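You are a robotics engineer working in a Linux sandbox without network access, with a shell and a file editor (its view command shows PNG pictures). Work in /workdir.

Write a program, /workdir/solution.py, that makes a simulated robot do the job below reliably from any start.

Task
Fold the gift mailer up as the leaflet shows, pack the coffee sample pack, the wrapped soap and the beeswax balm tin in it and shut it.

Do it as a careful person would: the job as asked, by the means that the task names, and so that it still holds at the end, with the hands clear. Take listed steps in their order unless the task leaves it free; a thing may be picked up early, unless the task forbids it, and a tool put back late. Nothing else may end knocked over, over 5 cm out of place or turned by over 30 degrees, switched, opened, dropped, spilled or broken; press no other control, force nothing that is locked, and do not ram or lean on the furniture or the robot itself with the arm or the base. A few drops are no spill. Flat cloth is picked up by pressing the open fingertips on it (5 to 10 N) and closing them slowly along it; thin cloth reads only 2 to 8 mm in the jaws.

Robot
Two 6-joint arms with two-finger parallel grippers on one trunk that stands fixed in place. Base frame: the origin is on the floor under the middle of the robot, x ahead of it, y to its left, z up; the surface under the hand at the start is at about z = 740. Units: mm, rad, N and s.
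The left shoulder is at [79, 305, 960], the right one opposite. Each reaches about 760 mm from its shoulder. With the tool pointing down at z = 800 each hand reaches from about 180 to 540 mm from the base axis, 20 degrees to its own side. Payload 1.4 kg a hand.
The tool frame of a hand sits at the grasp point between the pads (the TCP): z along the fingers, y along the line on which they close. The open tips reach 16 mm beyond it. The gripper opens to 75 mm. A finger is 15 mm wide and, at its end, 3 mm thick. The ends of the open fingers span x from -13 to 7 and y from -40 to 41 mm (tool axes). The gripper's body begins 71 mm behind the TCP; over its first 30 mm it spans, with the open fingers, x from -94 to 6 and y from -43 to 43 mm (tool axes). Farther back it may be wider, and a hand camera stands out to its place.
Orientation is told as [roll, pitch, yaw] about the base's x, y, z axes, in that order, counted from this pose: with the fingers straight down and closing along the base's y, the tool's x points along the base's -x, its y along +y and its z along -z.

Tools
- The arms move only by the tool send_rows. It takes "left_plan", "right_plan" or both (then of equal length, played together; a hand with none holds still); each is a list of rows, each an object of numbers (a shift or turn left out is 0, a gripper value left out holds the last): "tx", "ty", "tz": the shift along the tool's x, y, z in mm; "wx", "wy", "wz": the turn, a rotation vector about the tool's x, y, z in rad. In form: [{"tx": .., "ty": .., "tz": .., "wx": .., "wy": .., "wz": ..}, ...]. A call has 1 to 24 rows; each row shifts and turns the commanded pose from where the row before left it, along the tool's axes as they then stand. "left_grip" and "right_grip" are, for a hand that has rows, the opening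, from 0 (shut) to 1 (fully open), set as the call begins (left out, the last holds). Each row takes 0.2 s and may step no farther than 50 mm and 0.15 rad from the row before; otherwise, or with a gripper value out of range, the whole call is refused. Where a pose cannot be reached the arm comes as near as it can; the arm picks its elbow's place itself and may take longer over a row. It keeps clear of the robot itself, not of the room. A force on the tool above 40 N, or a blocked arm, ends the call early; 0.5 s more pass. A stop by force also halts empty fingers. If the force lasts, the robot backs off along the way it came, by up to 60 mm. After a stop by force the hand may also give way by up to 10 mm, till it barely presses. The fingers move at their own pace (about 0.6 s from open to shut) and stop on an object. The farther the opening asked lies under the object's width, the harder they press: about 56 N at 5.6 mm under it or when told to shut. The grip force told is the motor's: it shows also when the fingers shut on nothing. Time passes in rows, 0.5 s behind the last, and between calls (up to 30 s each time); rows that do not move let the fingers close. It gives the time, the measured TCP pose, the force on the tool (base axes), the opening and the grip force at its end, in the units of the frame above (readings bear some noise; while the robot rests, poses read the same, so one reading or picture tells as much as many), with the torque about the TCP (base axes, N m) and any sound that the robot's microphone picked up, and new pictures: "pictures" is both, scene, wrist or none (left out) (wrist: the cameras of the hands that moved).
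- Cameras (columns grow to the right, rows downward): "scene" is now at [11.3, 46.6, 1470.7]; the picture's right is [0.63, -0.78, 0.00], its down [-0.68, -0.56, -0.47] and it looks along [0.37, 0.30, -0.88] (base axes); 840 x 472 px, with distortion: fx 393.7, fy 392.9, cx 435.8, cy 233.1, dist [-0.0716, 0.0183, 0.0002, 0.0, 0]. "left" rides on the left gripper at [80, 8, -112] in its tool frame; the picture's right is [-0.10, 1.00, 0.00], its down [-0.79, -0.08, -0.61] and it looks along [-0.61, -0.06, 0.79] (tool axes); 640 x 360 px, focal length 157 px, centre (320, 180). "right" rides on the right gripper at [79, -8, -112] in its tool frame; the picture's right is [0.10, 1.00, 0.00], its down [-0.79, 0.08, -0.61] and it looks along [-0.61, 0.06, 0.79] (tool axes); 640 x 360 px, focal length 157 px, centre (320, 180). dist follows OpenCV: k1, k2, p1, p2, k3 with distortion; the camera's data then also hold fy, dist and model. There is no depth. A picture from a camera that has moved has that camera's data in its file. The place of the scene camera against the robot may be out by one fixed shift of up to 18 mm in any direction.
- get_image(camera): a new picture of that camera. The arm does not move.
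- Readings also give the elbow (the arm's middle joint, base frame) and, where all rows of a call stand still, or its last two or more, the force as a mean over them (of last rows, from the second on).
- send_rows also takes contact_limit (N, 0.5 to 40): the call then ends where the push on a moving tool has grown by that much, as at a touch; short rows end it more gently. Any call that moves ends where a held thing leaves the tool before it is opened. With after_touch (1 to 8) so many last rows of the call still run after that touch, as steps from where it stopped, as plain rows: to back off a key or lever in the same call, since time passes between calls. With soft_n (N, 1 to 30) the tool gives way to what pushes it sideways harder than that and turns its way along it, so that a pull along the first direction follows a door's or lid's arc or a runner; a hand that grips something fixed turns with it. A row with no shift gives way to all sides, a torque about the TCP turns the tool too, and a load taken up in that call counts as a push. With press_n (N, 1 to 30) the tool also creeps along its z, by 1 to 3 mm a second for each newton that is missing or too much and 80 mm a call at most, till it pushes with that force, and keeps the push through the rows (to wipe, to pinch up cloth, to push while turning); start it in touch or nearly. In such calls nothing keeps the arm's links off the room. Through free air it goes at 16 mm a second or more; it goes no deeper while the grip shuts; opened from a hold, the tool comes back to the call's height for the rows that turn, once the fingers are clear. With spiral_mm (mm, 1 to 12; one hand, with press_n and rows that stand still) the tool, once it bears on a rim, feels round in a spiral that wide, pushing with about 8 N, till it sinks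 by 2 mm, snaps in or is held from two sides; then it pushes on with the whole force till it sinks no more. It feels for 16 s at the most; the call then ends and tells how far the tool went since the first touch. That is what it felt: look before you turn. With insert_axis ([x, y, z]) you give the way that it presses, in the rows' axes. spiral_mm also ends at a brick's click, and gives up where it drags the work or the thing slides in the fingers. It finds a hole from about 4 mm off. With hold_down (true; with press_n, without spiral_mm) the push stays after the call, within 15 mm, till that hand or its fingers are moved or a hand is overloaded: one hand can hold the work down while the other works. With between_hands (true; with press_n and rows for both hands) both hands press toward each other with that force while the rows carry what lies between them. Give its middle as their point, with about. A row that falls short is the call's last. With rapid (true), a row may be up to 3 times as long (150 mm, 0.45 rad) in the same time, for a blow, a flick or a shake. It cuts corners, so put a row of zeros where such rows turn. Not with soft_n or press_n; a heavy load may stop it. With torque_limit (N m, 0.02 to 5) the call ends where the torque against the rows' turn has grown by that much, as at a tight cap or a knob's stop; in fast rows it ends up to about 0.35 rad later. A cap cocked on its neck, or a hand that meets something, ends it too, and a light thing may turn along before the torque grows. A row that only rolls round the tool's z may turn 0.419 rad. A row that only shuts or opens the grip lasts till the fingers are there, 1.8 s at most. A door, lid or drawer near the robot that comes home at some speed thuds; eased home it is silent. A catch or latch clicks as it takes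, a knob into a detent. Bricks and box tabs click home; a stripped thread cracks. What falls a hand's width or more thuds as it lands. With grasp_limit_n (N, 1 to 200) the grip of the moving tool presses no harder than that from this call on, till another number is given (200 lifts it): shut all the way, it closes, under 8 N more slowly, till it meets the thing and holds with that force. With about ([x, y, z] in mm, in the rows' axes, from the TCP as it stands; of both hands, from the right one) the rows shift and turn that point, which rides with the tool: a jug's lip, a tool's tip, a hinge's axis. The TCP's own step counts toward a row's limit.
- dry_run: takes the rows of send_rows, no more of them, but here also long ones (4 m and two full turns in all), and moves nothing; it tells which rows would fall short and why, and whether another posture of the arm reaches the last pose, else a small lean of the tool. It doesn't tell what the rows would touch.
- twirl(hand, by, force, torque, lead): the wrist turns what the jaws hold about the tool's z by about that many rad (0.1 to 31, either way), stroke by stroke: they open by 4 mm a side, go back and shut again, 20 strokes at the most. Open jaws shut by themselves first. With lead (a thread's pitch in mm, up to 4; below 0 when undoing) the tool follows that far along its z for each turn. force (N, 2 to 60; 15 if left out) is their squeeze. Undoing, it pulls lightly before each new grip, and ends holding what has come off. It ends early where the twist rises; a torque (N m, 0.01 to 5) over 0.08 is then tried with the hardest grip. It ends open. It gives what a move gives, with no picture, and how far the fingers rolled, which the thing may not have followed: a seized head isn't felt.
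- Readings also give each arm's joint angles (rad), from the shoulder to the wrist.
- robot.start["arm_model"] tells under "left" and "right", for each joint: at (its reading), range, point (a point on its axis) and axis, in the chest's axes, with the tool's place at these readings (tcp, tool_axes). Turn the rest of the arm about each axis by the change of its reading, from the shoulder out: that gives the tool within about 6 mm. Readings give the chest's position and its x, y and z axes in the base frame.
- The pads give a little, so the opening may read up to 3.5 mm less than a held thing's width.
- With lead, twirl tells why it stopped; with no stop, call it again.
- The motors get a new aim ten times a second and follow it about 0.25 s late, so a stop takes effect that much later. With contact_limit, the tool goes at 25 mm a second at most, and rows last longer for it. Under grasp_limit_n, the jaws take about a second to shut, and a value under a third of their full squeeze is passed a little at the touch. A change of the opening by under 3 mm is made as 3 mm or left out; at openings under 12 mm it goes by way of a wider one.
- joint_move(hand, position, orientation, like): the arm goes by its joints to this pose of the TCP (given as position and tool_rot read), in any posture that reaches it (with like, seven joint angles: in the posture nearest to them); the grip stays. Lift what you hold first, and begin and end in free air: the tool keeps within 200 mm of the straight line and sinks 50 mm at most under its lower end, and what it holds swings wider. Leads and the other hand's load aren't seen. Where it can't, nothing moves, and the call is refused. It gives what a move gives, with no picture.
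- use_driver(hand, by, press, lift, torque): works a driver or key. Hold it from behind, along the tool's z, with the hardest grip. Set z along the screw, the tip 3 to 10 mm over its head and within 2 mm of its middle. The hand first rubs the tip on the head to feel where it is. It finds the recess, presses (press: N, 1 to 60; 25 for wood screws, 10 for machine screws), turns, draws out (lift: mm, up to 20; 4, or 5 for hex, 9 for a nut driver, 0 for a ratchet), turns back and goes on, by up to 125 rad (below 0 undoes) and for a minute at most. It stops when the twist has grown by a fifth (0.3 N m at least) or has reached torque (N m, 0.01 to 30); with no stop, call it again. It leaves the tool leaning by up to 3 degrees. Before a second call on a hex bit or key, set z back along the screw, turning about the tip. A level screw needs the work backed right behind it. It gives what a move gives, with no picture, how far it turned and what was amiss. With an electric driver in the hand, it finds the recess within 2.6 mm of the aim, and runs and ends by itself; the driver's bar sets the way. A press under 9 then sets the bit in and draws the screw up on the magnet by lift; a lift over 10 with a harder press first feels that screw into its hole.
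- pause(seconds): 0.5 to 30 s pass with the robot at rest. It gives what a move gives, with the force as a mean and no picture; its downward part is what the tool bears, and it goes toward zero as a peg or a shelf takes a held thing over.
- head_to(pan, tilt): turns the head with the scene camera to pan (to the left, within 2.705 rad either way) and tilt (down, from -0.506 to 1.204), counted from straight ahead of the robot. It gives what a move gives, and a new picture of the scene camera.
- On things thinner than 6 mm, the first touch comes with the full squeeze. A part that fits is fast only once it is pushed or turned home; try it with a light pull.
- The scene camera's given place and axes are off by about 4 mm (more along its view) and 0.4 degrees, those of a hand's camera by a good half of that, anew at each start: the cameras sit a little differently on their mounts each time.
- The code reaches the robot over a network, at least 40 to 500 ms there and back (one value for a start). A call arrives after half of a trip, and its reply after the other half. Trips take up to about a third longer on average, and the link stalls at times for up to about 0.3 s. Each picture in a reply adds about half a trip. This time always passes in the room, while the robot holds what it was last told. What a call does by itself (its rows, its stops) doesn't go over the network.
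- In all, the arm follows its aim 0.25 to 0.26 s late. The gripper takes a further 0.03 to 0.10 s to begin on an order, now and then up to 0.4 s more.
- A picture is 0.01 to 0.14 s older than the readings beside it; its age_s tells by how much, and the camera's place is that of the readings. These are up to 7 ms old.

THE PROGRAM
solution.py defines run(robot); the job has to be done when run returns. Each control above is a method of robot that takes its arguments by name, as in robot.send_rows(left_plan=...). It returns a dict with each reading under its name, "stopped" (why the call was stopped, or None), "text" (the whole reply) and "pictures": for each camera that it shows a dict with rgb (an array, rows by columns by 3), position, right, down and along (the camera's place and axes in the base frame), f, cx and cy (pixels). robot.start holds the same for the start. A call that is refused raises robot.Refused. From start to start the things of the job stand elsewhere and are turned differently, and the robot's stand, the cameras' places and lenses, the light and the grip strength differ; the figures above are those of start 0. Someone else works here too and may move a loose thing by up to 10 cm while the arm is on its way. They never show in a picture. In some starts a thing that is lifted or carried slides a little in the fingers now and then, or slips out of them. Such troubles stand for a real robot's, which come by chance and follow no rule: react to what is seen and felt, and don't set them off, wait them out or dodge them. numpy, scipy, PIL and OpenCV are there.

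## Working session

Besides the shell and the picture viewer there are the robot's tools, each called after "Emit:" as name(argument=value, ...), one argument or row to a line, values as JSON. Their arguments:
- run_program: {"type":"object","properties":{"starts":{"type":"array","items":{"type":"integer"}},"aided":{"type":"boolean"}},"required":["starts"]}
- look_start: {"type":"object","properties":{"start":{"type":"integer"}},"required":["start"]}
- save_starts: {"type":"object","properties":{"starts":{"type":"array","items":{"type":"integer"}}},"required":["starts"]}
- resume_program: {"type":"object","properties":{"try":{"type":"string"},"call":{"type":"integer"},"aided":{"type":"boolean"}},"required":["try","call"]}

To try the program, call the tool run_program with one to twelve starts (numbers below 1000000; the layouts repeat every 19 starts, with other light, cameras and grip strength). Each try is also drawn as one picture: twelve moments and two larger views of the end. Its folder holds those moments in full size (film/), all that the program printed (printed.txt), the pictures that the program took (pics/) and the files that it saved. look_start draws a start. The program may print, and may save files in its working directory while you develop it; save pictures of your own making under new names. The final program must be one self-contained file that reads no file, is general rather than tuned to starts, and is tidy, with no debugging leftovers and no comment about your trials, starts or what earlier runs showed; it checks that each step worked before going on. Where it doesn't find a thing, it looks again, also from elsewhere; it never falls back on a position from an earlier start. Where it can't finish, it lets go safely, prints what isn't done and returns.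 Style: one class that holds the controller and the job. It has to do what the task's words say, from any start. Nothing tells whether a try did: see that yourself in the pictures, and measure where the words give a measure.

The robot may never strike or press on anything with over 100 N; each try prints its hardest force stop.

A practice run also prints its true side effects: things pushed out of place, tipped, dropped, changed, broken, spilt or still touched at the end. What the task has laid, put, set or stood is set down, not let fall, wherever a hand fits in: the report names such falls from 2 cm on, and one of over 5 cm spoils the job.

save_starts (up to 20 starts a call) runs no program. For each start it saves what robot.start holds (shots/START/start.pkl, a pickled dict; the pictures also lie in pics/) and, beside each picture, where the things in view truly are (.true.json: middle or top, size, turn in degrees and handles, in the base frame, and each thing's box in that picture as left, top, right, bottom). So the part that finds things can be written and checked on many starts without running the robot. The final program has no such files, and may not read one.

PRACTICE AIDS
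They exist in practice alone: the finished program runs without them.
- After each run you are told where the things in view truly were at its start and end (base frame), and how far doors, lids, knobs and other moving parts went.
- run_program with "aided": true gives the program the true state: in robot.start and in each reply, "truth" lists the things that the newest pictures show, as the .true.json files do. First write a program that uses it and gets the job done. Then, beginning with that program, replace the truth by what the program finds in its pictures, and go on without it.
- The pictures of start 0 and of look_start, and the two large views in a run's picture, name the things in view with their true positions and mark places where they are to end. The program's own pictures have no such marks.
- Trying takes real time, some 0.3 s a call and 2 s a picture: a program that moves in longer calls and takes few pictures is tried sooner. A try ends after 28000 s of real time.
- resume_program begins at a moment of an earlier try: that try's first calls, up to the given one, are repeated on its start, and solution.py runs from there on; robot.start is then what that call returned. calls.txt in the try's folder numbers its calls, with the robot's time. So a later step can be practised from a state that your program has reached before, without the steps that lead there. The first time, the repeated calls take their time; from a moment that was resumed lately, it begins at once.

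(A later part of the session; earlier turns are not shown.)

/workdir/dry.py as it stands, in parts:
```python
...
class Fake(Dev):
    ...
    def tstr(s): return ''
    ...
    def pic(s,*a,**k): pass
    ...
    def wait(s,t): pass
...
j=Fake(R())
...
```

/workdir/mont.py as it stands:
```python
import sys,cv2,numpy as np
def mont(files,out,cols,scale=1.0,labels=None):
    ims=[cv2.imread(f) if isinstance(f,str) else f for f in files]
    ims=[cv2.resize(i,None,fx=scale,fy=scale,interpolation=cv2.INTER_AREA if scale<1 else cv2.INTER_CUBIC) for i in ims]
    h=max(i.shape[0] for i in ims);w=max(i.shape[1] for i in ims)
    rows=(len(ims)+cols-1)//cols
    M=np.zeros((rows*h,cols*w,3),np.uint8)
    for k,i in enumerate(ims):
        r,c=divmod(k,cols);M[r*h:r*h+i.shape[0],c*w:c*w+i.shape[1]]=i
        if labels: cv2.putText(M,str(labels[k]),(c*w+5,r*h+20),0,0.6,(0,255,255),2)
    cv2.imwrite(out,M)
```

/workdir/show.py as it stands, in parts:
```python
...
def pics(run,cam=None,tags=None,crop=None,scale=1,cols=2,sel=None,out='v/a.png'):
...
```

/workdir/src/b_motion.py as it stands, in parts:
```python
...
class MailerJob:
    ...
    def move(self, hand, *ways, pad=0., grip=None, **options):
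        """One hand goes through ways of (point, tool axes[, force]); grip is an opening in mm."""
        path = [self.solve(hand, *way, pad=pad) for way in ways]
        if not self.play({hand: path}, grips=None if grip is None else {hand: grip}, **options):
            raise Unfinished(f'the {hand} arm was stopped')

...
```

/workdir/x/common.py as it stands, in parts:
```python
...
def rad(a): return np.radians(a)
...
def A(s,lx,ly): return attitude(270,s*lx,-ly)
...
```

```bash
cd /workdir; cat src/a_head.py src/b_motion.py src/dev.py
```

```text
"""Folds the gift mailer, packs the three goods and shuts the lid."""
import cv2
import numpy as np
from scipy.spatial.transform import Rotation

HANDS = ('left', 'right')
JOINTS = [0, 1, 3, 4, 5, 6]                          # the readings' third joint is a dummy
STIFFNESS = np.array([80., 80, 80, 10, 10, 10])      # N m per rad
PLATFORM = (155, 880)                                # x and z of the front edge of the robot's own platform
TABLE = 740.
CARD = 2.7
TIP = 16.
UP = np.array([0., 0, 1])

# The blank, in its own frame: x to the right, y towards the lid, z up from the table.
# name: (parent, point on the crease, crease axis, outline)
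EAR = [(85.3, 100), (105, 98.5), (130.3, 83.2), (130.3, 55.8), (126, 51.8), (85.3, 51.8)]
WING = [(77.5, 105), (88, 107), (97, 112.5), (106, 122.5), (114, 133.5), (122, 146), (122, 174.8), (77.5, 190.7)]
PANELS = {
    'base': (None, (0, 0), (1, 0), [(-88.2, -49), (88.2, -49), (88.2, 49), (-88.2, 49)]),
    'front wall': ('base', (0, -49), (-1, 0), [(85.3, -49), (85.3, -101.7), (10.3, -101.7), (7.2, -94.5), (0, -91.5),
                                               (-7.2, -94.5), (-10.3, -101.7), (-85.3, -101.7), (-85.3, -49)]),
    'back wall': ('base', (0, 49), (1, 0), [(85.3, 49), (85.3, 101.9), (-85.3, 101.9), (-85.3, 49)]),
    'lid': ('back wall', (0, 101.9), (1, 0), [(78, 101.9), (78, 196.8), (-78, 196.8), (-78, 101.9)]),
    'tuck flap': ('lid', (0, 196.8), (1, 0), [(73, 196.8), (73, 227), (70, 235), (63, 241), (54, 243.7), (-54, 243.7),
                                              (-63, 241), (-70, 235), (-73, 227), (-73, 196.8)]),
}
for _side, _s in (('left', -1), ('right', 1)):
    for _name, _parent, _x, _outline in (
            ('front ear', 'front wall', 85, [(x, -y) for x, y in EAR]),
            ('back ear', 'back wall', 85, EAR),
            ('lid wing', 'lid', 77.5, WING),
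            ('outer wall', 'base', 88.2, [(88.2, -49.8), (141.4, -49.8), (141.4, 49.8), (88.2, 49.8)]),
            ('wall top', _side + ' outer wall', 141.4, [(141.4, -45.8), (148.1, -45.5), (148.1, 45.5), (141.4, 45.8)]),
            ('inner wall', _side + ' wall top', 148.1, [(148.1, -45.5), (200, -43.2), (200, 43.2), (148.1, 45.5)])):
        PANELS[_side + ' ' + _name] = (_parent, (_s * _x, 0), (0, -_s), [(_s * x, y) for x, y in _outline])

# Spheres (link, x, y, z, radius) round the arm in its neutral posture, from the TCP, for keeping the arms apart.
NEUTRAL = np.array([0, 0, np.pi / 2, np.pi / 2, np.pi / 2, 0])
SPHERES = np.array([
    [5, -91, 0, 123, 8], [5, -42, -1, 122, 4], [5, 44, 0, 156, 34], [5, 12, 47, 2, 6], [5, 21, 47, 27, 3],
    [5, -1, 59, 59, 7], [5, 59, 67, 59, 3], [5, 88, 57, 57, 9], [5, -1, 30, 94, 2], [5, 93, 15, 96, 5],
    [5, 10, -36, -18, 7], [5, -9, -33, 9, 5], [5, 9, -65, 61, 4], [5, 37, -47, 50, 5], [5, 86, -59, 60, 9],
    [5, 6, -40, 88, 2], [5, 89, -23, 74, 8], [4, 85, -1, 164, 30], [3, 115, -1, 161, 32], [3, 113, -1, 183, 33],
    [3, 53, -1, 224, 48], [2, 57, 23, 247, 26], [2, 41, -1, 236, 45], [2, -14, -6, 225, 28], [2, -64, 4, 234, 29],
    [2, -153, -3, 240, 26]], float)


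def vec(*v):
    return np.array(v, float)


def rotation(axis, angle):
    """Rotation matrix about a unit axis, by an angle in rad."""
    k = np.array([[0, -axis[2], axis[1]], [axis[2], 0, -axis[0]], [-axis[1], axis[0], 0]])
    return np.eye(3) + np.sin(angle) * k + (1 - np.cos(angle)) * k @ k


def yawed(degrees):
    return rotation(UP, np.radians(degrees))


def rotvec(matrix):
    return Rotation.from_matrix(matrix).as_rotvec()


def attitude(camera, lean_x=0., lean_y=0.):
    """Axes of a tool that points down, its camera towards that bearing, its top leaning so along x and y (degrees)."""
    lean = Rotation.from_rotvec(np.radians([-lean_y, lean_x, 0])).as_matrix()
    return lean @ yawed(camera) @ np.diag([1., -1, -1])


def panel_frames(angles):
    """Rotation and shift that take each panel from the flat blank to where these crease angles put it."""
    frames = {'base': (np.eye(3), np.zeros(3))}
    for name, (parent, point, axis, _) in PANELS.items():
        if parent:
            turn, shift = frames[parent]
            pivot = vec(*point, CARD / 2)
            fold = rotation(vec(*axis, 0), np.radians(angles.get(name, 0.)))
            frames[name] = turn @ fold, shift + turn @ (pivot - fold @ pivot)
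    return frames


class Unfinished(Exception):
    """A step that could not be done."""


class MailerJob:
    """Drives the arms and does the job. Poses are those of a fingertip, in the frame of the mailer's base."""

    def __init__(self, robot):
        self.robot = robot
        self.reading = robot.start
        self.chain = {hand: self.read_chain(robot.start['arm_model'][hand]) for hand in HANDS}
        for hand in HANDS:
            self.chain[hand]['neutral'] = self.forward(hand, NEUTRAL)
        self.offset = {hand: np.zeros(6) for hand in HANDS}     # true joint angles less their readings
        self.aim = {hand: self.joints(hand) for hand in HANDS}  # commanded joint angles
        self.box = np.zeros(3)                                  # x, y and yaw (degrees) of the mailer
        self.angles = {name: 0. for name in PANELS if name != 'base'}

    # ---- Kinematics

    def read_chain(self, model):
        chest = vec(0, 0, self.reading['chest position'][2])
        axes = np.array(model['axis'], float)[JOINTS]
        u, _, v = np.linalg.svd(np.array(model['tool_axes']).T)
        return dict(at=np.array(model['at'])[JOINTS], limits=np.array(model['range'])[JOINTS],
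                    points=np.array(model['point'])[JOINTS] + chest, tcp=np.array(model['tcp']) + chest,
                    axes=axes / np.linalg.norm(axes, axis=1)[:, None], tool=u @ v)

    def forward(self, hand, q):
        """TCP, tool axes, and a point on and the direction of every joint axis."""
        chain = self.chain[hand]
        turn, shift, points, axes = np.eye(3), np.zeros(3), [], []
        for point, axis, change in zip(chain['points'], chain['axes'], q - chain['at']):
            points.append(turn @ point + shift)
            axes.append(turn @ axis)
            step = rotation(axis, change)
            turn, shift = turn @ step, shift + turn @ (point - step @ point)
        return turn @ chain['tcp'] + shift, turn @ chain['tool'], np.array(points), np.array(axes)

    def inverse(self, hand, tcp, tool):
        """Joint angles for a pose, elbow up, and how many degrees are left to the nearest limit (below 0: too far)."""
        origin, _, points, axes = self.chain[hand]['neutral']
        middle = vec(points[5, 0], points[0, 1], points[4, 2])          # where the last two axes meet
        wrist = tcp - tool @ ((origin - middle) * (-1, 1, -1)) - points[0]
        bearing = np.arctan2(wrist[1], wrist[0])
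        back = rotation(UP, -bearing)
        wrist, tool = back @ wrist + points[0], back @ tool
        pitch, swing = np.arctan2(-tool[0, 2], -tool[2, 2]), np.arcsin(tool[1, 2])
        spin = rotation(vec(1, 0, 0), -swing) @ rotation(vec(0, 1, 0), -pitch) @ tool
        flat = lambda v: complex(v[2], v[0])
        upper, fore = flat(points[2] - points[1]), flat(points[3] - points[2])
        span = flat(wrist - points[1]) - flat(middle - points[3]) * np.exp(1j * pitch)
        cosine = (abs(span) ** 2 - abs(upper) ** 2 - abs(fore) ** 2) / (2 * abs(upper) * abs(fore))
        elbow = np.arccos(np.clip(cosine, -1, 1)) - np.angle(fore / upper)
        shoulder = np.angle(span / (upper + fore * np.exp(1j * elbow)))
        q = NEUTRAL + vec(bearing * axes[0, 2], shoulder, elbow, pitch - shoulder - elbow, swing * axes[4, 0],
                          np.arctan2(-spin[0, 1], spin[1, 1]) * axes[5, 2])
        limits = self.chain[hand]['limits']
        return q, min(np.degrees(np.minimum(q - limits[:, 0], limits[:, 1] - q).min()), 200 * (.98 - cosine))

    def joints(self, hand):
        """The joint angles, from the finer reading of the tool's pose."""
        tool = Rotation.from_euler('xyz', self.reading[hand + '_tool_rot']).as_matrix() @ np.diag([-1., 1, -1])
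        return self.inverse(hand, np.array(self.reading[hand + '_position']), tool)[0]

    def spheres(self, hand, q):
        origin, _, points, axes = self.chain[hand]['neutral']
        turn, shift, centres = np.eye(3), np.zeros(3), np.zeros((len(SPHERES), 3))
        for link, (point, axis, change) in enumerate(zip(points, axes, q - NEUTRAL)):
            step = rotation(axis, change)
            turn, shift = turn @ step, shift + turn @ (point - step @ point)
            mine = SPHERES[:, 0] == link
            centres[mine] = (origin + SPHERES[mine, 1:4]) @ turn.T + shift
        return centres

    def arm_gap(self, left, right):
        distance = np.linalg.norm(self.spheres('left', left)[:, None] - self.spheres('right', right), axis=2)
        return (distance - SPHERES[:, 4] - SPHERES[:, 4][:, None]).min()

    def platform_gap(self, hand, q):
        centres = self.spheres(hand, q)
        return (np.linalg.norm(np.maximum(centres[:, [0, 2]] - PLATFORM, 0), axis=1) - SPHERES[:, 4]).min()

    def to_world(self, point):
        return vec(*self.box[:2], TABLE) + np.asarray(point, float) @ yawed(self.box[2]).T

    def to_box(self, point):
        return (np.asarray(point, float) - vec(*self.box[:2], TABLE)) @ yawed(self.box[2])

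    def tip(self, hand, pad=0.):
        """Where the fingertip truly is; pad is its distance from the middle, along the tool's y."""
        tcp, tool, _, _ = self.forward(hand, self.joints(hand) + self.offset[hand])
        return self.to_box(tcp + tool @ vec(0, pad, TIP))

    def force(self, hand):
        return np.array(self.reading[hand + '_force']) @ yawed(self.box[2])

    def solve(self, hand, point, tool, force=(0, 0, 0), pad=0.):
        """The command under which the soft arm has its fingertip at the point while it pushes with the force."""
        tip, tool = self.to_world(point), yawed(self.box[2]) @ tool
        q, room = self.inverse(hand, tip - tool @ vec(0, pad, TIP), tool)
        _, _, points, axes = self.forward(hand, q)
        torque = np.cross(axes, tip - points) @ (yawed(self.box[2]) @ vec(*force)) / 1000
        q = q - self.offset[hand] + torque / STIFFNESS
        limits = self.chain[hand]['limits']
        if room < 0 or (q < limits[:, 0]).any() or (q > limits[:, 1]).any():
            raise Unfinished(f'the {hand} hand cannot reach {np.round(tip)}')
        return q

    # ---- Motion

    def play(self, paths, step=40., grips=None, **options):
        """Takes the hands together through lists of joint commands. Tells whether they got through."""
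        rows = {hand: [] for hand in paths}
        for index in range(max(map(len, paths.values()))):
            goals = {hand: path[min(index, len(path) - 1)] for hand, path in paths.items()}
            count = max(self.rows_needed(hand, goal, step) for hand, goal in goals.items())
            for hand, goal in goals.items():
                poses = [self.forward(hand, q)[:2] for q in np.linspace(self.aim[hand], goal, count + 1)]
                for (here, tool), (there, next_tool) in zip(poses, poses[1:]):
                    values = np.r_[tool.T @ (there - here), rotvec(tool.T @ next_tool)]
                    rows[hand].append(dict(zip(('tx', 'ty', 'tz', 'wx', 'wy', 'wz'), map(float, values))))
                self.aim[hand] = goal
        options.update({hand + '_grip': float(opening) / 75 for hand, opening in (grips or {}).items()})
        for first in range(0, max(map(len, rows.values())), 24):
            plans = {hand + '_plan': plan[first:first + 24] for hand, plan in rows.items()}
            self.reading = self.robot.send_rows(**plans, **options)
            if self.reading['stopped'] or 'out of reach' in self.reading['text']:
                for hand in HANDS if self.reading['stopped'] else paths:
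                    self.aim[hand] = self.joints(hand)
                return False
        return True

    def rows_needed(self, hand, goal, step):
        poses = [self.forward(hand, q)[:2] for q in np.linspace(self.aim[hand], goal, 7)]
        need = max(max(np.linalg.norm(b[0] - a[0]) / step, np.linalg.norm(rotvec(a[1].T @ b[1])) / .14)
                   for a, b in zip(poses, poses[1:]))
        return max(1, int(np.ceil(6 * need)))

    def move(self, hand, *ways, pad=0., grip=None, **options):
        """One hand goes through ways of (point, tool axes[, force]); grip is an opening in mm."""
        path = [self.solve(hand, *way, pad=pad) for way in ways]
        if not self.play({hand: path}, grips=None if grip is None else {hand: grip}, **options):
            raise Unfinished(f'the {hand} arm was stopped')

    def wait(self, seconds):
        self.reading = self.robot.pause(seconds=seconds)

import pickle, base64
np.set_printoptions(precision=1, suppress=True, linewidth=200)
OFF17={'left':np.radians([.43,-1.3,1.55,-1.1,1.88,1.2]),'right':np.radians([-.18,.16,.74,-.93,.42,1.48])}
class Counter:
    def __init__(s,r,n=0): s.r=r;s.n=n;s.start=r.start;s.Refused=r.Refused;s.truth=r.start.get('truth',[]);s.log=[]
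    def __getattr__(s,k):
        f=getattr(s.r,k)
        def g(**kw):
            d=f(**kw);s.n+=1;s.truth=d.get('truth',s.truth)
            x=[l for l in d['text'].split('\n') if not l.startswith(('t:','left_','right_','chest','head','stops so far')) and 'joints allow' not in l and 'picture' not in l and 'camera' not in l]
            if x and k!='get_image': print('!!',x)
            return d
        return g
def short(n): return ''.join(w[0] for w in n.split())
class Dev(MailerJob):
    quiet=False
    def T(s): return {t['name'].replace('gift mailer ',''):t for t in s.robot.truth}
    def tstr(s):
        T=s.T();m=T.get('gift mailer')
        return (f"box {m['centre'][0]:.0f},{m['centre'][1]:.0f},{m['yaw']:.0f}"+(f" tilt {m['tilt']}" if m['tilt'] else '')+' ' if m else '')+' '.join(f"{short(n)}={T[n]['now']:.0f}" for n in PANELS if n in T and abs(T[n]['now'])>=1.5)
    def cheat(s):
        T=s.T();PV={n:PANELS[n][1] for n in('front wall','back wall','left outer wall','right outer wall') if n in T}
        A=np.array([(0,0)]+list(PV.values()),float);B=np.array([T['gift mailer']['centre'][:2]]+[T[n]['pivot'][:2] for n in PV],float)
        a=A-A.mean(0);c=B-B.mean(0)
        y=np.degrees(np.arctan2((a[:,0]*c[:,1]-a[:,1]*c[:,0]).sum(),(a*c).sum())) if len(A)>3 else T['gift mailer']['yaw']
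        s.box=np.r_[B.mean(0)-yawed(y)[:2,:2]@A.mean(0),y]
        for n in s.angles:
            if n in T: s.angles[n]=T[n]['now']
    def move(s,hand,*ways,say=True,**kw):
        try: MailerJob.move(s,hand,*ways,**kw)
        finally:
            if say and not s.quiet: print(f"{s.robot.n} {hand[0]} to {np.array(ways[-1][0],float)} at {s.tip(hand,kw.get('pad',0))} F {s.force(hand).round()} op {s.reading[hand+'_opening']:.0f} gap {s.arm_gap(s.aim['left'],s.aim['right']):.0f}",s.tstr())
    def pic(s,cam='scene',tag=''):
        d=s.robot.get_image(camera=cam);s.robot.log.append((tag,dict(s.reading,**d)));return d
    def check(s,name):
        st={k:v for k,v in s.__dict__.items() if k not in('robot','reading')}
        pickle.dump((s.robot.n,st),open(f'ck_{name}.pkl','wb'));print('checkpoint',name,s.robot.n,s.tstr())
def run(robot):
    if STATE:
        n,st=pickle.loads(base64.b64decode(STATE));j=Dev.__new__(Dev);j.__dict__.update(st);j.robot=Counter(robot,n);j.reading=robot.start
        for h in HANDS: j.chain[h]['neutral']=j.forward(h,NEUTRAL)
    else: j=Dev(Counter(robot))
    try: main(j)
    except Unfinished as e: print('UNFINISHED',e)
    finally: pickle.dump(j.robot.log,open('log.pkl','wb'))
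```

```bash
cd /workdir; cat x/common.py; echo ------; cat x/a.py; echo ------; cat x/b.py; echo ------; cat x/c.py; echo -----; cat x/d.py; echo -----; cat mk.py; echo ----; cat dry.py
```

```text
def homes(j):
    b=j.box.copy();j.box=vec(0,0,0)
    j.play({'left':[j.solve('left',(300,420,240),attitude(200,-20,-8))],'right':[j.solve('right',(300,-330,240),attitude(180,-20,0))]});j.box=b
def rad(a): return np.radians(a)
def edge_grip(j,hand,P,att,lim=18,N=15,w=68):
    """P: point 7 inside the crease; att(a): attitude with +y pad inner"""
    j.move(hand,(P+[0,0,50],att(-3)),(P+[0,0,3],att(-3)),pad=j.sg*w/2,grip=w,step=25,grasp_limit_n=200,say=False)
    M=P-att(-3)[:,1]*j.sg*w/2
    j.move(hand,(M,att(-3),(0,0,-N)),step=8,say=False)
    j.move(hand,(M,att(-3),(0,0,-N)),grip=0,grasp_limit_n=lim,say=False);j.wait(.6)
    w=j.reading[hand+'_opening'];print('edge grip',w,j.reading[hand+'_grip_force']);return w
def rock(j,hand,P,att,top=48,N=18,sg=1,hold=4,**kw):
    j.sg=sg;w=edge_grip(j,hand,P,att,**kw);P=j.tip(hand,sg*w/2);P[2]=CARD
    j.move(hand,*[(P,att(a),(0,0,-N)) for a in np.linspace(-3,top,16)[1:]],pad=sg*w/2,say=False);j.pic();print(' rocked',j.tstr(),j.reading[hand+'_opening'])
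    if hold: j.wait(hold)
    j.move(hand,(P+[0,0,1],att(top)),pad=sg*w/2,grip=72,grasp_limit_n=200,say=False)
    j.move(hand,(P+[0,0,30],att(top)),(P+[0,0,70],att(0)),pad=sg*w/2,say=False);j.pic();print(' rest',j.tstr());j.cheat()

def arm_bearing(hand,w): return np.degrees(np.arctan2(w[1]-(300 if hand=='left' else -300),w[0]-60))
def reaching(j,hand,p):
    w=j.to_world(p);b=arm_bearing(hand,w);r=np.hypot(w[0]-60,w[1]-(300 if hand=='left' else -300))
    l=np.clip((r-420)/5,5,45);b-=j.box[2]
    return attitude(b+(180 if l<30 else 90 if hand=='left' else -90),-l*np.cos(rad(b)),-l*np.sin(rad(b)))
def park(j,hand,z=200):
    b=j.box.copy();j.box=vec(0,0,0)
    q=j.solve('left',(300,420,240),attitude(200,-20,-8)) if hand=='left' else j.solve('right',(300,-330,240),attitude(180,-20,0))
    j.box=b;j.play({hand:[q]})
def spin(j,goal,N=6):
    C=vec(0,45,0)
    for it in range(5):
        j.cheat();b0=j.box.copy();g=np.array(goal,float);c0=j.to_world(C)[:2];j.box=g;c1=j.to_world(C)[:2];j.box=b0
        d=(g[2]-b0[2]+180)%360-180
        if abs(d)<6 and np.linalg.norm(c1-c0)<15: return
        n=np.ceil(abs(d)/65+1e-6);d/=n;c1=c0+(c1-c0)/n
        G=np.array([(x,y,CARD) for x in range(-190,191,10) for y in range(-90,235,10)],float)
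        m=np.zeros((600,600),np.uint8)
        for P in PANELS.values(): cv2.fillPoly(m,[np.int32(np.array(P[3])+300)],1)
        m=cv2.erode(m,np.ones((25,25),np.uint8));G=G[m[G[:,1].astype(int)+300,G[:,0].astype(int)+300]>0]
        u=yawed(90-b0[2]-d/2)[:,0];v=np.cross(UP,u)
        P={h:G[np.argmin(np.linalg.norm(G-C-s*u*125,axis=1))] for h,s in(('left',1),('right',-1))}
        def at(f):
            y=b0[2]+f*d;return np.r_[c0+f*(c1-c0)-(yawed(y)@C)[:2],y]
        R={h:reaching(j,h,P[h]) for h in HANDS}
        j.play({h:[j.solve(h,P[h]+[0,0,z],R[h]) for z in(70,4)] for h in HANDS},grips={h:0 for h in HANDS})
        j.play({h:[j.solve(h,P[h],R[h],(0,0,-N))] for h in HANDS},step=8)
        path={h:[] for h in HANDS}
        for f in np.linspace(0,1,10):
            for h in HANDS:
                j.box=at(f+.01);w=j.to_world(P[h]);j.box=at(f);v=j.to_box(w)-P[h];v*=.6*N/np.linalg.norm(v)
                path[h].append(j.solve(h,P[h],yawed(-f*d)@R[h] if 0 else reaching(j,h,P[h]),(v[0],v[1],-N)))
        j.play(path,step=15);print('spin',P,[j.tip(h)-P[h] for h in HANDS],'want',j.box,end=' ')
        j.play({h:[j.solve(h,P[h]+[0,0,z],reaching(j,h,P[h])) for z in(4,70)] for h in HANDS},step=20);homes(j);j.pic();print(j.tstr())
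def hold(j,hand,P,R,N=22,back=0):
    P=vec(*P,CARD);j.held=(hand,P,R)
    j.move(hand,(P+[0,-30,220],R),(P+[0,0,90]-R[:,2]*back,R),(P+[0,0,4]-R[:,2]*back,R),(P+[0,0,4],R),grip=0,say=False)
    j.move(hand,(P,R,(0,0,-4)),(P,R,(0,0,-N)),step=8)
def unhold(j,back=0):
    hand,P,R=j.held
    j.move(hand,(P,R,(0,0,-4)),(P+[0,0,4],R),(P+[0,0,6]-R[:,2]*back,R),(P+[0,0,90]-R[:,2]*back,R),(P+[0,-30,220],R),step=25,say=False)
def arc(pivot,out,cam):
    pivot=vec(*pivot,1.35);out=vec(*out,0)
    def way(a,r,lean,F=0,dz=0):
        c,s=np.cos(rad(a)),np.sin(rad(a))
        return pivot+r*(c*out+s*UP)+dz*UP,attitude(cam,*(lean*out[:2])),F*(c*UP-s*out)
    return way
def carry(j,goal,hand='left',cam=180):
    j.cheat();a=j.angles['front wall'] if j.angles['front wall']>60 else 86
    P=arc((-35 if cam==180 else 35,-49),(0,-1),0)(a,24,0)[0];R=attitude(cam,0,a-90)
    j.move(hand,(P+[0,0,190],R),(P+[0,0,50],R),(P,R),grip=40,say=False)
    j.move(hand,(P,R),grip=0,grasp_limit_n=25,say=False);j.wait(.8);print('pinch',j.reading[hand+'_opening'])
    b0=j.box.copy();path=[]
    for f in np.linspace(0,1,8):
        j.box=b0+f*(np.array(goal)-b0);path.append(j.solve(hand,P+[0,0,3*(f<1)],R))
    j.play({hand:path},step=25)
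    j.move(hand,(P,R),grip=40,grasp_limit_n=200,say=False);j.move(hand,(P+[0,0,60],R),(P+[0,-30,190],R),say=False)
def hands(s): return ('right','left') if s>0 else ('left','right')
def A(s,lx,ly): return attitude(270,s*lx,-ly)
def rock_side(j,s,hand,top=40):
    j.cheat()
    # tool y is along -x of the box when the camera looks to the front
    sg=-1 if (A(s,0,0)[:,1]@vec(s,0,0))>0 else 1
    rock(j,hand,vec(s*141.5,-31,CARD),lambda a:rotation(vec(0,1,0),-s*rad(a))@A(s,0,8),top=top,sg=sg,w=68,hold=3)
def ear_way(j,s,e):
    def way(th,g,lx,ly,F=0,dz=0,r=34):
        y=e*50.5;c,n=np.cos(rad(th)),np.sin(rad(th))
        return vec(s*(85+r*c+g*n),y-e*(r*n-g*c),11+dz),A(s,lx,ly),F*vec(-s*n,-e*c,0)
    return way
def ears(j,s):
    h,o=hands(s);j.cheat()
    hold(j,o,(-s*20,5),attitude(90+s*110,-s*34,-22),N=16)
    w=ear_way(j,s,-1)
    def go(*ways):
        j.move(h,*ways,step=12,say=False);j.pic(h);print(j.tip(h)-ways[-1][0],j.force(h).round(),j.tstr())
    j.move(h,w(0,30,48,7,dz=90),w(0,30,48,7),grip=0,step=30,say=False)
    j.move(h,w(0,19,48,9),w(30,9,48,12,.7),w(60,5,45,15,1),step=12,say=False)
    go(w(90,4,42,15,1.1),w(115,6,42,15,1.2),w(137,8,42,15,1.3));j.wait(5)
    j.move(h,w(115,6,42,15,1),w(85,6,42,15),w(60,12,45,15),w(40,12,45,15,r=60),step=25,say=False)
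    w=ear_way(j,s,1)
    j.move(h,w(0,-10,48,8,dz=5,r=75),w(0,26,48,5,r=70),w(0,26,48,5),step=30,say=False)
    j.move(h,w(0,13,48,5),w(30,8,48,12,.7),w(60,7,45,22,1),step=12,say=False)
    go(w(90,4,42,30,1.1,r=33),w(115,4,40,34,1.3,r=32),w(140,5,40,36,1.5,r=32));j.wait(5)
    j.move(h,w(115,4,40,32,1,r=32),w(85,6,42,30,r=32),w(60,14,45,25),w(40,14,45,20,r=60),w(40,14,45,20,dz=80,r=80),step=25,say=False)
    unhold(j);homes(j);j.pic();print(j.tstr())
def chain(s,al,be,ga,r,out=0):
    e=lambda a:vec(s*np.cos(rad(a)),0,np.sin(rad(a)));p=al+be+ga
    return vec(s*88.2,0,1.35)+53.2*e(al)+6.7*e(al+be)+r*e(p)+out*e(p-90)
def chain_way(s,al,be,ga,r,k=.0022):
    M=lambda a:k*min(a,14+.4*(a-14))*1000
    P=chain(s,al,be,ga,r,2);a=(P-chain(s,0,0,0,-59.9))*(s,0,1);b=(P-chain(s,al,be,ga,0))*(s,0,1)
    f=np.linalg.solve([[-a[2],a[0]],[-b[2],b[0]]],[M(al),M(ga)]) if be+ga>20 else (0,.3)
    return P,vec(s*f[0],0,f[1])
def lift_flap(j,s):
    h,o=hands(s);j.cheat()
    hold(j,o,(-s*20,5),attitude(90+s*110,-s*34,-22),N=16)
    sg=1 if A(s,0,0)[:,1]@vec(s,0,0)>0 else -1     # +pad is outward
    y=vec(0,-22,0);X=lambda x,z:vec(s*x,0,z)+y;F=lambda x,z:vec(s*x,0,z)
    R=A(s,12,12);pad=20*sg
    j.move(h,(X(210,90),R),(X(210,4),R),grip=40,pad=pad,step=30,say=False)
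    j.move(h,(X(210,1.5),R,F(0,-4)),(X(200,1.5),R,F(-5,-3.5)),(X(200,1.5),R,F(-7,-2.5)),pad=pad,step=8)
    def way(a,t,n): c,z=np.cos(rad(a)),np.sin(rad(a));return X(88.2+110*c,110*z),A(s,12-a/6,12),F(-t*c-n*z,-t*z+n*c)
    j.move(h,way(3,7,.3),way(8,6,.7),way(16,5,.8),way(26,4.5,.8),way(36,4,.8),way(46,4,.8),pad=pad,step=10);j.pic(h);print(j.tstr());j.wait(2)
    j.move(h,(X(200,75),A(s,10,15)),(X(255,55),A(s,25,15)),pad=pad,step=25,say=False)
    j.move(h,(X(230,40),A(s,35,15)),(X(215,8),A(s,45,15)),pad=-3*sg,grip=0,step=25,say=False);j.pic(h);print(j.tstr())
def roll(j,s):
    h,o=hands(s);sg=1 if A(s,0,0)[:,1]@vec(s,0,0)>0 else -1
    y=vec(0,-22,0);X=lambda x,z:vec(s*x,0,z)+y;F=lambda x,z:vec(s*x,0,z)
    def W(al,fi,r,lx,ly,n,t=0): p=rad(al+fi);return chain(s,al,fi*.7,fi*.3,r,2),A(s,lx,ly),F(-n*np.sin(p)+t*np.cos(p),n*np.cos(p)+t*np.sin(p))
    def go(*w,**k): j.move(h,*w,say=False,**k);j.pic(h);print(j.tip(h,k.get('pad',0))-w[-1][0],j.force(h).round(),j.reading[h+'_opening'],j.tstr().split('lfe')[0],j.tstr().split('lbe')[-1])
    go((X(182,8),A(s,45,15)),W(25,12,34,45,15,.7),W(50,15,34,42,18,1),W(75,18,34,35,22,1),pad=-3*sg,step=15)
    go(W(92,25,34,32,25,1.5),pad=-3*sg,step=10)
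    go(W(92,55,34,28,28,2),pad=-24*sg,grip=44,step=10)
    go(W(90,75,33,24,30,2.3),W(90,92,32,20,30,2.5,.5),pad=-24*sg,step=10)
    j.check('over')
    for op,z,l in((37,36,10),(28,28,3),(19,20,0)):
        go((vec(s*90,3,z),A(s,l,30),F(-1,-2)),pad=op/2*sg,grip=op,step=8)
    j.move(h,(vec(s*85,3,14),A(s,0,30)),grip=0,grasp_limit_n=25,step=8);j.wait(1);j.pic(h);print(j.tstr(),j.reading[h+'_opening'],j.reading[h+'_grip_force'])
    j.move(h,(vec(s*85,3,14),A(s,0,30)),grip=30,grasp_limit_n=200,say=False)
    j.move(h,(vec(s*85,-20,90),A(s,0,30)),(vec(s*200,-40,200),A(s,10,30)),say=False);unhold(j);homes(j);j.pic();print(j.tstr())
------
def front(j):
    j.cheat();hold(j,'left',(0,35),attitude(180,-5,28));w=arc((0,-49),(0,-1),180)
    x=vec(-25,0,0);w=arc((-25,-49),(0,-1),180)
    j.move('right',w(3,75,45,dz=70),w(3,75,45),w(6,47,45),grip=0,step=25)
    for ways in([w(20,44,45,1),w(40,43,45,2),w(60,43,45,2.5)],[w(80,43,35,3),w(100,43,25,4)],[w(120,43,20,4.5),w(135,43,20,5)],[w(140,43,20,7)]):
        j.move('right',*ways,step=15);j.pic()
    print(j.tstr());j.wait(8)
    j.move('right',w(125,43,20,3),w(100,43,20,1),w(65,43,25),w(65,110,25),step=25);park(j,'right');unhold(j);park(j,'left');j.pic();print(j.tstr())
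def back(j):
    j.cheat();rock(j,'left',vec(-20,189.8,CARD),lambda a:attitude(180,0,-a),sg=-1,w=62);j.check('tuck')
    hold(j,'right',(-112,-12),attitude(-90-j.box[2],-42,-12));w=arc((-40,49),(0,1),180)
    j.move('left',w(1,218,45,dz=70),w(1,218,45),w(1.5,189,45),grip=0,step=25)
    for ways in([w(10,185,45),w(30,178,45,.5),w(50,172,45,.7)],[w(60,120,50,1.2),w(62,80,50,2),w(62,42,50,3)],[w(80,42,40,3.5),w(100,42,35,4.5)],[w(120,42,25,5),w(135,42,20,6)],[w(140,42,20,8)]):
        j.move('left',*ways,step=20);j.pic()
    print(j.tstr());j.wait(8)
    j.move('left',w(125,42,25,3),w(100,42,35,1),w(60,42,45),w(45,120,45),step=25);unhold(j);homes(j);j.pic();print(j.tstr())
def main(j):
    j.offset=OFF17
    homes(j);j.pic()
    spin(j,(380,180,12));j.check('A')
    j.cheat();rock(j,'left',vec(-30,-42,CARD),lambda a:attitude(180,0,a));j.check('rock')
    front(j);j.check('front');back(j);j.check('back')
------
def walls(j):
    j.cheat()
    hold(j,'left',(-15,10),attitude(180,-5,35),N=16)
    w=arc((30,-49),(0,-1),180)
    j.move('right',w(3,75,45,dz=70),w(3,75,45),w(6,47,45),grip=0,step=25,say=False)
    j.move('right',w(20,44,45,1),w(40,43,45,2),w(60,43,45,2.5),w(80,43,45,3),w(100,43,48,4),w(120,43,52,4.5),w(135,43,56,5),step=15,say=False)
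    P,R,_=w(139,42,58);j.move('right',(P,R,(0,3,-6)),(P,R,(0,4,-11)),step=10);j.pic()
    unhold(j)
    w=arc((-30,49),(0,1),180)
    j.move('left',w(1,218,40,dz=45),w(1,218,45),w(1.5,189,45),grip=0,step=25,say=False)
    j.move('left',w(10,185,45),w(30,178,45,.5),w(50,172,45,.7),w(70,166,45,1),step=25);j.pic();print(j.tstr());j.wait(2)
    j.move('left',w(50,172,45,.5),w(30,178,50),w(3,170,60),step=25,say=False);j.pic();print(j.tstr())
    for ways in([w(4,100,60)],[w(7,42,60,.5)],[w(25,42,60,1.5),w(45,42,60,2.5)],[w(60,42,55,3),w(80,42,45,3.5),w(100,42,40,4.5)],[w(120,42,35,5),w(135,42,35,6),w(140,42,35,8)]):
        j.move('left',*ways,step=20,say=False);j.pic();print(j.tip('left')-ways[-1][0],j.force('left').round(),j.tstr())
    print(j.tip('right')-P);j.wait(8)
    j.move('left',w(125,42,35,3),w(100,42,40,1),w(70,42,45),w(55,60,45),w(45,120,45),step=25,say=False)
    w=arc((30,-49),(0,-1),180)
    j.move('right',w(135,42,56,4),w(110,43,50,1.5),w(65,43,45),w(65,110,45),step=25,say=False);homes(j);j.pic();print(j.tstr(),j.T()['front wall']['now'] if 'front wall' in j.T() else '')
def main(j):
    walls(j);j.check('walls')
------
def main(j):
    lift_flap(j,1);j.check('lifted');roll(j,1);j.check('rollR')
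-----
def main(j):
    s=1;h,o=hands(s);j.cheat();j.quiet=True
    hold(j,o,(-s*20,5),attitude(90+s*110,-s*34,-22),N=16)
    sg=1 if A(s,0,0)[:,1]@vec(s,0,0)>0 else -1;F=lambda x,z:vec(s*x,0,z)
    for y0,lx,ly,down,t,step in((-22,12,0,3,7,10),(-22,12,0,3,7,3),(-22,12,12,3,7,3),(-22,12,0,5,10,3),(-22,12,12,5,10,3),(-22,25,0,3,7,3),(-22,25,12,3,7,3),(-22,3,0,3,7,3),(-22,12,0,2,5,3),(0,12,0,3,7,3),(25,12,0,3,7,3),(-22,12,20,3,7,3),(-22,35,0,3,7,3),(-22,12,0,3,7,10)):
        X=lambda x,z:vec(s*x,y0,z);R=A(s,lx,ly);pad=20*sg;e=203.5 if y0==0 else 200
        j.move(h,(X(e+10,30),R),(X(e+10,4),R),grip=40,pad=pad,step=30)
        j.move(h,(X(e+10,1),R,F(0,-down)),(X(e,1),R,F(-t*.7,-down)),(X(e,1),R,F(-t,-down)),pad=pad,step=8);p=j.tip(h,pad);f=j.force(h)
        j.move(h,(X(e,2),R,F(-t,-.5)),(X(e-1,7),R,F(-t,0)),(X(e-2,16),R,F(-t*.9,-.3)),pad=pad,step=step);j.pic(h)
        print((y0,lx,ly,down,t,step),p,f.round(),j.tip(h,pad),j.tstr().split('rbe')[-1],j.tstr()[:16])
        j.move(h,(X(e+5,20),R),(X(e+10,30),R),pad=pad,step=20)
-----
"""mk.py exp.py [run ckname] -> dev solution.py"""
import sys,glob,base64,pickle
s=''.join(open(f).read() for f in sorted(glob.glob('src/[a-y]_*.py')))+open('src/dev.py').read()
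st=''
if len(sys.argv)>2:
    f=glob.glob(f'runs/{sys.argv[2]}*/ck_{sys.argv[3]}.pkl')[0];b=open(f,'rb').read();st=base64.b64encode(b).decode();print(f.split('/')[1],'call',pickle.loads(b)[0])
open('solution.py','w').write(s+f'STATE={st!r}\n'+open('x/common.py').read()+open(sys.argv[1]).read())
----
"""dry.py [start] : run solution.py's main offline (ideal arms, box stays where the script thinks); reports reach/guard trouble"""
import sys,pickle,numpy as np
G={'__name__':'sol'};exec(open('solution.py').read(),G);globals().update(G)
from scipy.spatial.transform import Rotation
import dv
FREE={};HP={}
def hit(s,h,q):
    q=q+s.offset[h];op=round(s.reading[h+'_opening'])
    if op not in HP: HP[op]=dv.handpts(op)
    P,l=HP[op];t,R,_,_=s.forward(h,q);m=SPHERES[:,0]<5
    W=s.to_box(np.r_[t+P[l>0]@R.T,s.spheres(h,q)[m]]);r=np.r_[np.zeros((l>0).sum()),SPHERES[m,4]];lab=np.r_[l[l>0],[4]*m.sum()];best=(99,'')
    if np.linalg.norm(W[0])>420: return best
    for n,(Rr,t) in panel_frames(s.angles).items():
        tall=n.endswith(('lid','wing','flap'))
        if not tall and not n.endswith(('front wall','back wall','ear')): continue
        k=(lab>=(1 if tall else 2));Q=(W[k]-t)@Rr;near=np.abs(Q[:,2])-r[k]<15
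        if not near.any(): continue
        d=np.hypot(dv.polydist(Q[near,:2],PANELS[n][3]),Q[near,2]-1.35)-r[k][near]-1.35;i=d.argmin()
        if d[i]<best[0]: best=(round(d[i]),n+':'+'tip finger body cam arm'.split()[lab[k][near][i]])
    return best
class Fake(Dev):
    quiet=True
    def cheat(s): pass
    def tstr(s): return ''
    def T(s): return {}
    def pic(s,*a,**k): pass
    def check(s,n): print('--',n)
    def wait(s,t): pass
    def joints(s,h): return s.aim[h] if 'aim' in s.__dict__ else MailerJob.joints(s,h)
    def solve(s,hand,p,R,force=(0,0,0),pad=0.):
        try:
            q=MailerJob.solve(s,hand,p,R,force,pad);FREE[q.tobytes()]=MailerJob.solve(s,hand,p,R,(0,0,0),pad);return q
        except Unfinished:
            R2=yawed(s.box[2])@R;q,m=s.inverse(hand,s.to_world(p)-R2@vec(0,pad,TIP),R2);print('REACH',hand,np.array(p,float),round(m),np.degrees(q).round());return q
    def play(s,paths,step=40,grips=None,**o):
        g=p=999;c=(99,'');fr=lambda q:FREE.get(q.tobytes(),q)
        for h,w in (grips or {}).items(): s.reading[h+'_opening']=w
        for i in range(max(map(len,paths.values()))):
            goal={h:(paths[h][min(i,len(paths[h])-1)] if h in paths else s.aim[h]) for h in HANDS}
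            for f in np.linspace(0,1,6):
                q={h:s.aim[h]+f*(goal[h]-s.aim[h]) for h in HANDS};g=min(g,s.arm_gap(q['left'],q['right']));p=min(p,*[s.platform_gap(h,q[h]) for h in paths])
            for h in paths:
                a,b=fr(s.aim[h]),fr(goal[h]);c=min(c,*[hit(s,h,a+f*(b-a))+(i,round(f,1)) for f in np.linspace(0,1,2+int(np.abs(b-a).max()/.05))])
            s.aim=goal
        for h,w in (grips or {}).items(): s.reading[h+'_opening']=w or 50*(o.get('grasp_limit_n',200)<20)
        if c[0]<CLEAR: print('HIT',list(paths),[s.to_box(s.forward(h,fr(s.aim[h])+s.offset[h])[0]).round() for h in paths],c)
        if g<8 or p<15: print('GUARD',list(paths),[s.tip(h) for h in paths],'arm',round(g),'platform',round(p))
        return True
import os;CLEAR=float(os.environ.get('CLEAR',1))
class R: start=pickle.load(open('shots/17/start.pkl','rb'));n=0
j=Fake(R())
if STATE: j.__dict__.update({k:v for k,v in pickle.loads(base64.b64decode(STATE))[1].items() if k!='chain'})
if len(sys.argv)>1: j.box=np.array(eval(sys.argv[1]),float)
import builtins;pr=builtins.print
G['print']=lambda *a,**k:None
main(j)
```

```bash
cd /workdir
python - <<'E'
s=open('x/common.py').read()
a=s.index("    R=A(s,12,12);pad=20*sg");b=s.index("    j.move(h,(X(200,75)")
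new='''    R=A(s,12,4);pad=20*sg
    j.move(h,(X(210,90),R),(X(210,4),R),grip=40,pad=pad,step=30,say=False)
    j.move(h,(X(210,1),R,F(0,-3)),(X(200,1),R,F(-5,-3)),(X(200,1),R,F(-7,-3)),pad=pad,step=8)
    def way(a,t,n): c,z=np.cos(rad(a)),np.sin(rad(a));return X(88.2+110*c,110*z),A(s,12-a/6,4+a/6),F(-t*c-n*z,-t*z+n*c)
    j.move(h,(X(200,2),R,F(-7,-.5)),(X(199,7),R,F(-7,0)),(X(198,16),R,F(-6.3,-.3)),way(16,5.5,.6),way(26,4.5,.8),way(36,4,.8),way(46,4,.8),pad=pad,step=8);j.pic(h);print(j.tstr());j.wait(2)
'''
open('x/common.py','w').write(s[:a]+new+s[b:])
E
python mk.py x/c.py 041 ears; python dry.py
```

```text
041_start17 call 122
-- lifted
-- over
-- rollR
```

Emit:
resume_program(
  try="041_start17",
  call=122,
  aided=true,
)

```text
start 17: the program ran to its end; ended at 359 s after 32 calls; force stops 0; side effects: none; picture: runs/046_start17/film.png
truly, at the start (base frame, mm): gift mailer middle [367.0, 133.0, 741.0], turned -81.0 degrees; coffee sample pack middle [437.0, -128.0, 756.0], turned -81.0 degrees; gift mailer inside top [371.0, 134.0, 743.0], turned -81.0 degrees; wrapped soap middle [351.0, -141.0, 756.0], turned -81.0 degrees; beeswax balm tin middle [279.0, -152.0, 756.0], turned -81.0 degrees; goods board middle [363.0, -139.0, 744.0], turned -81.0 degrees; gift mailer front wall middle [293.0, 122.0, 741.0], turned to 0.0 degrees (shut 90.0, open 0.0); gift mailer right inner wall middle [393.0, -39.0, 741.0], turned to 0.0 degrees (shut 90.0, open 0.0); gift mailer right front ear middle [310.0, 17.0, 741.0], turned to -0.0 degrees (shut 90.0, open 0.0); gift mailer right wall top middle [389.0, -10.0, 741.0], turned to -0.0 degrees (shut 90.0, open 0.0); gift mailer left front ear middle [278.0, 227.0, 741.0],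 turned to -0.0 degrees (shut 90.0, open 0.0); gift mailer right outer wall middle [384.0, 19.0, 741.0], turned to -0.0 degrees (shut 90.0, open 0.0); gift mailer left outer wall middle [349.0, 247.0, 741.0], turned to -0.0 degrees (shut 90.0, open 0.0); gift mailer left wall top middle [345.0, 276.0, 741.0], turned to -0.0 degrees (shut 90.0, open 0.0); gift mailer back wall middle [442.0, 144.0, 741.0], turned to -0.0 degrees (shut 90.0, open 0.0); gift mailer right back ear middle [456.0, 39.0, 741.0], turned to 0.0 degrees (shut 90.0, open 0.0)
truly, at the end (base frame, mm): gift mailer middle [392.0, 208.0, 741.0], turned -83.0 degrees; coffee sample pack middle [437.0, -128.0, 756.0], turned -81.0 degrees; gift mailer inside top [396.0, 209.0, 743.0], turned -83.0 degrees; wrapped soap middle [351.0, -141.0, 756.0], turned -81.0 degrees; beeswax balm tin middle [279.0, -152.0, 756.0], turned -81.0 degrees; gift mailer left lid wing middle [456.0, 313.0, 838.0], turned to 0.1 degrees (shut 90.0, open 0.0); gift mailer left front ear middle [347.0, 294.0, 770.0], turned to 74.3 degrees (shut 90.0, open 0.0); gift mailer left inner wall middle [369.0, 381.0, 742.0], turned to -0.0 degrees (shut 90.0, open 0.0); gift mailer left wall top middle [373.0, 352.0, 742.0], turned to 0.0 degrees (shut 90.0, open 0.0); gift mailer left back ear middle [416.0, 300.0, 771.0], turned to 82.8 degrees (shut 90.0, open 0.0); gift mailer left outer wall middle [377.0, 322.0, 742.0], turned to 0.0 degrees (shut 90.0, open 0.0); gift mailer tuck flap middle [478.0, 219.0, 906.0], turned to 26.3 degrees (shut 90.0, open 0.0); gift mailer lid middle [469.0, 218.0, 838.0], turned to -0.6 degrees (shut 90.0, open 0.0); gift mailer front wall middle [339.0, 201.0, 767.0], turned to 80.5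 degrees (shut 90.0, open 0.0); goods board middle [363.0, -139.0, 744.0], turned -81.0 degrees; yellow t-shirt middle [537.0, -385.0, 773.0], its own corners (two of the hem, then the upper outer ends) [[540.0, -451.0, 741.0], [542.0, -395.0, 741.0], [635.0, -357.0, 741.0], [459.0, -443.0, 746.0]], the middle of its top edge [543.0, -303.0, 742.0], 20% lying open
truly, parts that move: gift mailer front wall turns from 90 (shut) to 0 (open) degrees: 0 at the start, 0 to 81.8 on the way, 80.5 at the end; gift mailer right inner wall turns from 90 (shut) to 0 (open) degrees: 0 at the start, 0 to 112.3 on the way, 61.2 at the end; gift mailer right front ear turns from 90 (shut) to 0 (open) degrees: -0 at the start, -0 to 102.7 on the way, 83.7 at the end; gift mailer right wall top turns from 90 (shut) to 0 (open) degrees: -0 at the start, -0 to 67.5 on the way, 35.7 at the end; gift mailer left front ear turns from 90 (shut) to 0 (open) degrees: -0 at the start, -0 to 74.3 on the way, 74.3 at the end; gift mailer right outer wall turns from 90 (shut) to 0 (open) degrees: -0 at the start, -0 to 92.1 on the way, 52.3 at the end; gift mailer left outer wall turns from 90 (shut) to 0 (open) degrees: -0 at the start, -0 to -0 on the way, 0 at the end; gift mailer left wall top turns from 90 (shut) to 0 (open) degrees: -0 at the start, -0 to -0 on the way, 0 at the end
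124 l to [-20.    5.    2.7] at [-19.    3.    3.9] F [-1. -3. 20.] op 0 gap 487 box 391,208,-83 fw=82 bw=73 lfe=74 lbe=83 rfe=80 rbe=82
126 r to [200. -22.   1.] at [195.1 -22.6  -1. ] F [5. 3. 1.] op 40 gap 103 box 391,208,-83 fw=82 bw=73 lfe=74 lbe=83 rfe=80 rbe=82
127 r to [164.6 -22.   79.1] at [155.7 -22.2  77.7] F [1. 1. 1.] op 40 gap 83 box 391,208,-83 fw=82 bw=73 lfe=74 lbe=83 rfe=80 rbe=82 row=38 rwt=14 riw=12
box 391,208,-83 fw=82 bw=73 lfe=74 lbe=83 rfe=80 rbe=82 row=38 rwt=14 riw=12
box 391,208,-83 fw=82 bw=73 lfe=74 lbe=83 rfe=80 rbe=82 row=16 rwt=2
checkpoint lifted 132 box 391,208,-83 fw=82 bw=73 lfe=74 lbe=83 rfe=80 rbe=82 row=16 rwt=2
[ 2.6 -0.8 -6. ] [ 2. -1. -2.] 0.0 box 392,208,-83 fw=81 bw=73  =83 rfe=86 rbe=83 row=74 rwt=8 riw=6
[2.1 1.1 2.7] [ 4. -2.  1.] 0.0 box 392,208,-83 fw=81 bw=73  =83 rfe=90 rbe=90 row=90 rwt=13 riw=9
[-3.3  0.8  6.7] [ 3. -2.  2.] 43.6 box 392,208,-83 fw=81 bw=73  =83 rfe=102 rbe=96 row=92 rwt=36 riw=13
[-3.6  0.8  7.2] [ 2. -2.  4.] 43.6 box 392,208,-83 fw=81 bw=73  =83 rfe=93 rbe=97 row=91 rwt=63 riw=17
checkpoint over 140 box 392,208,-83 fw=81 bw=73 lfe=74 lbe=83 rfe=93 rbe=97 row=91 rwt=63 riw=17
[-2.1  1.3  8.6] [ 4. -2.  3.] 36.7 box 392,208,-83 fw=81 bw=73  =83 rfe=97 rbe=101 row=91 rwt=67 riw=37
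[-3.2  2.  15.6] [ 6. -4.  6.] 28.1 box 392,208,-83 fw=81 bw=74  =83 rfe=103 rbe=103 row=92 rwt=68 riw=54
[-3.4  2.1 22.6] [ 7. -6.  7.] 18.7 box 392,208,-83 fw=80 bw=73  =83 rfe=101 rbe=100 row=92 rwt=62 riw=82
147 r to [85.  3. 14.] at [83.2  7.5 42.6] F [ 1. -1.  9.] op 12 gap 23 box 392,208,-83 fw=80 bw=73 lfe=74 lbe=83 rfe=94 rbe=94 row=91 rwt=55 riw=108
box 392,208,-83 fw=80 bw=74 lfe=74 lbe=83 rfe=93 rbe=93 row=91 rwt=53 riw=112 11.5 21.7
box 392,208,-83 fw=80 tf=26 lfe=74 lbe=83
checkpoint rollR 154 box 392,208,-83 fw=80 tf=26 lfe=74 lbe=83
```

```bash
cd /workdir; cat show.py; ls runs/046_start17 runs/046_start17/pics; python -c "
from show import *
pics('046','right',None,1,3,None)"
```

```text
import sys,pickle,cv2,numpy as np,glob
from mont import mont
def last(): return sorted(glob.glob('runs/*'))[-1]
def pics(run,cam=None,tags=None,crop=None,scale=1,cols=2,sel=None,out='v/a.png'):
    L=pickle.load(open(run+'/log.pkl','rb'));ims=[];lab=[]
    for t,d in L:
        for c,p in d['pictures'].items():
            if cam and c not in cam: continue
            if tags and not t.startswith(tuple(tags)): continue
            im=p['rgb'][...,::-1]
            if c!='scene': im=im[::-1,::-1]
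            if crop: im=im[crop[1]:crop[3],crop[0]:crop[2]]
            ims.append(np.ascontiguousarray(im));lab.append(t+' '+c[0])
    if sel: ims=[ims[i] for i in sel];lab=[lab[i] for i in sel]
    mont(ims,out,cols,scale,lab)
runs/046_start17:
calls.txt
ck_lifted.pkl
ck_over.pkl
ck_rollR.pkl
film
film.png
log.pkl
pics
printed.txt
solution.py

runs/046_start17/pics:
163_scene.json
163_scene.png
170_right.json
170_right.png
174_right.json
174_right.png
176_right.json
176_right.png
178_right.json
178_right.png
180_right.json
180_right.png
182_right.json
182_right.png
185_right.json
185_right.png
187_right.json
187_right.png
189_right.json
189_right.png
192_right.json
192_right.png
197_scene.json
197_scene.pngTraceback (most recent call last):
  File "<string>", line 3, in <module>
    pics('046','right',None,1,3,None)
    ~~~~^^^^^^^^^^^^^^^^^^^^^^^^^^^^^
  File "/workdir/show.py", line 5, in pics
    L=pickle.load(open(run+'/log.pkl','rb'));ims=[];lab=[]
                  ~~~~^^^^^^^^^^^^^^^^^^^^^
FileNotFoundError: [Errno 2] No such file or directory: '046/log.pkl'
```

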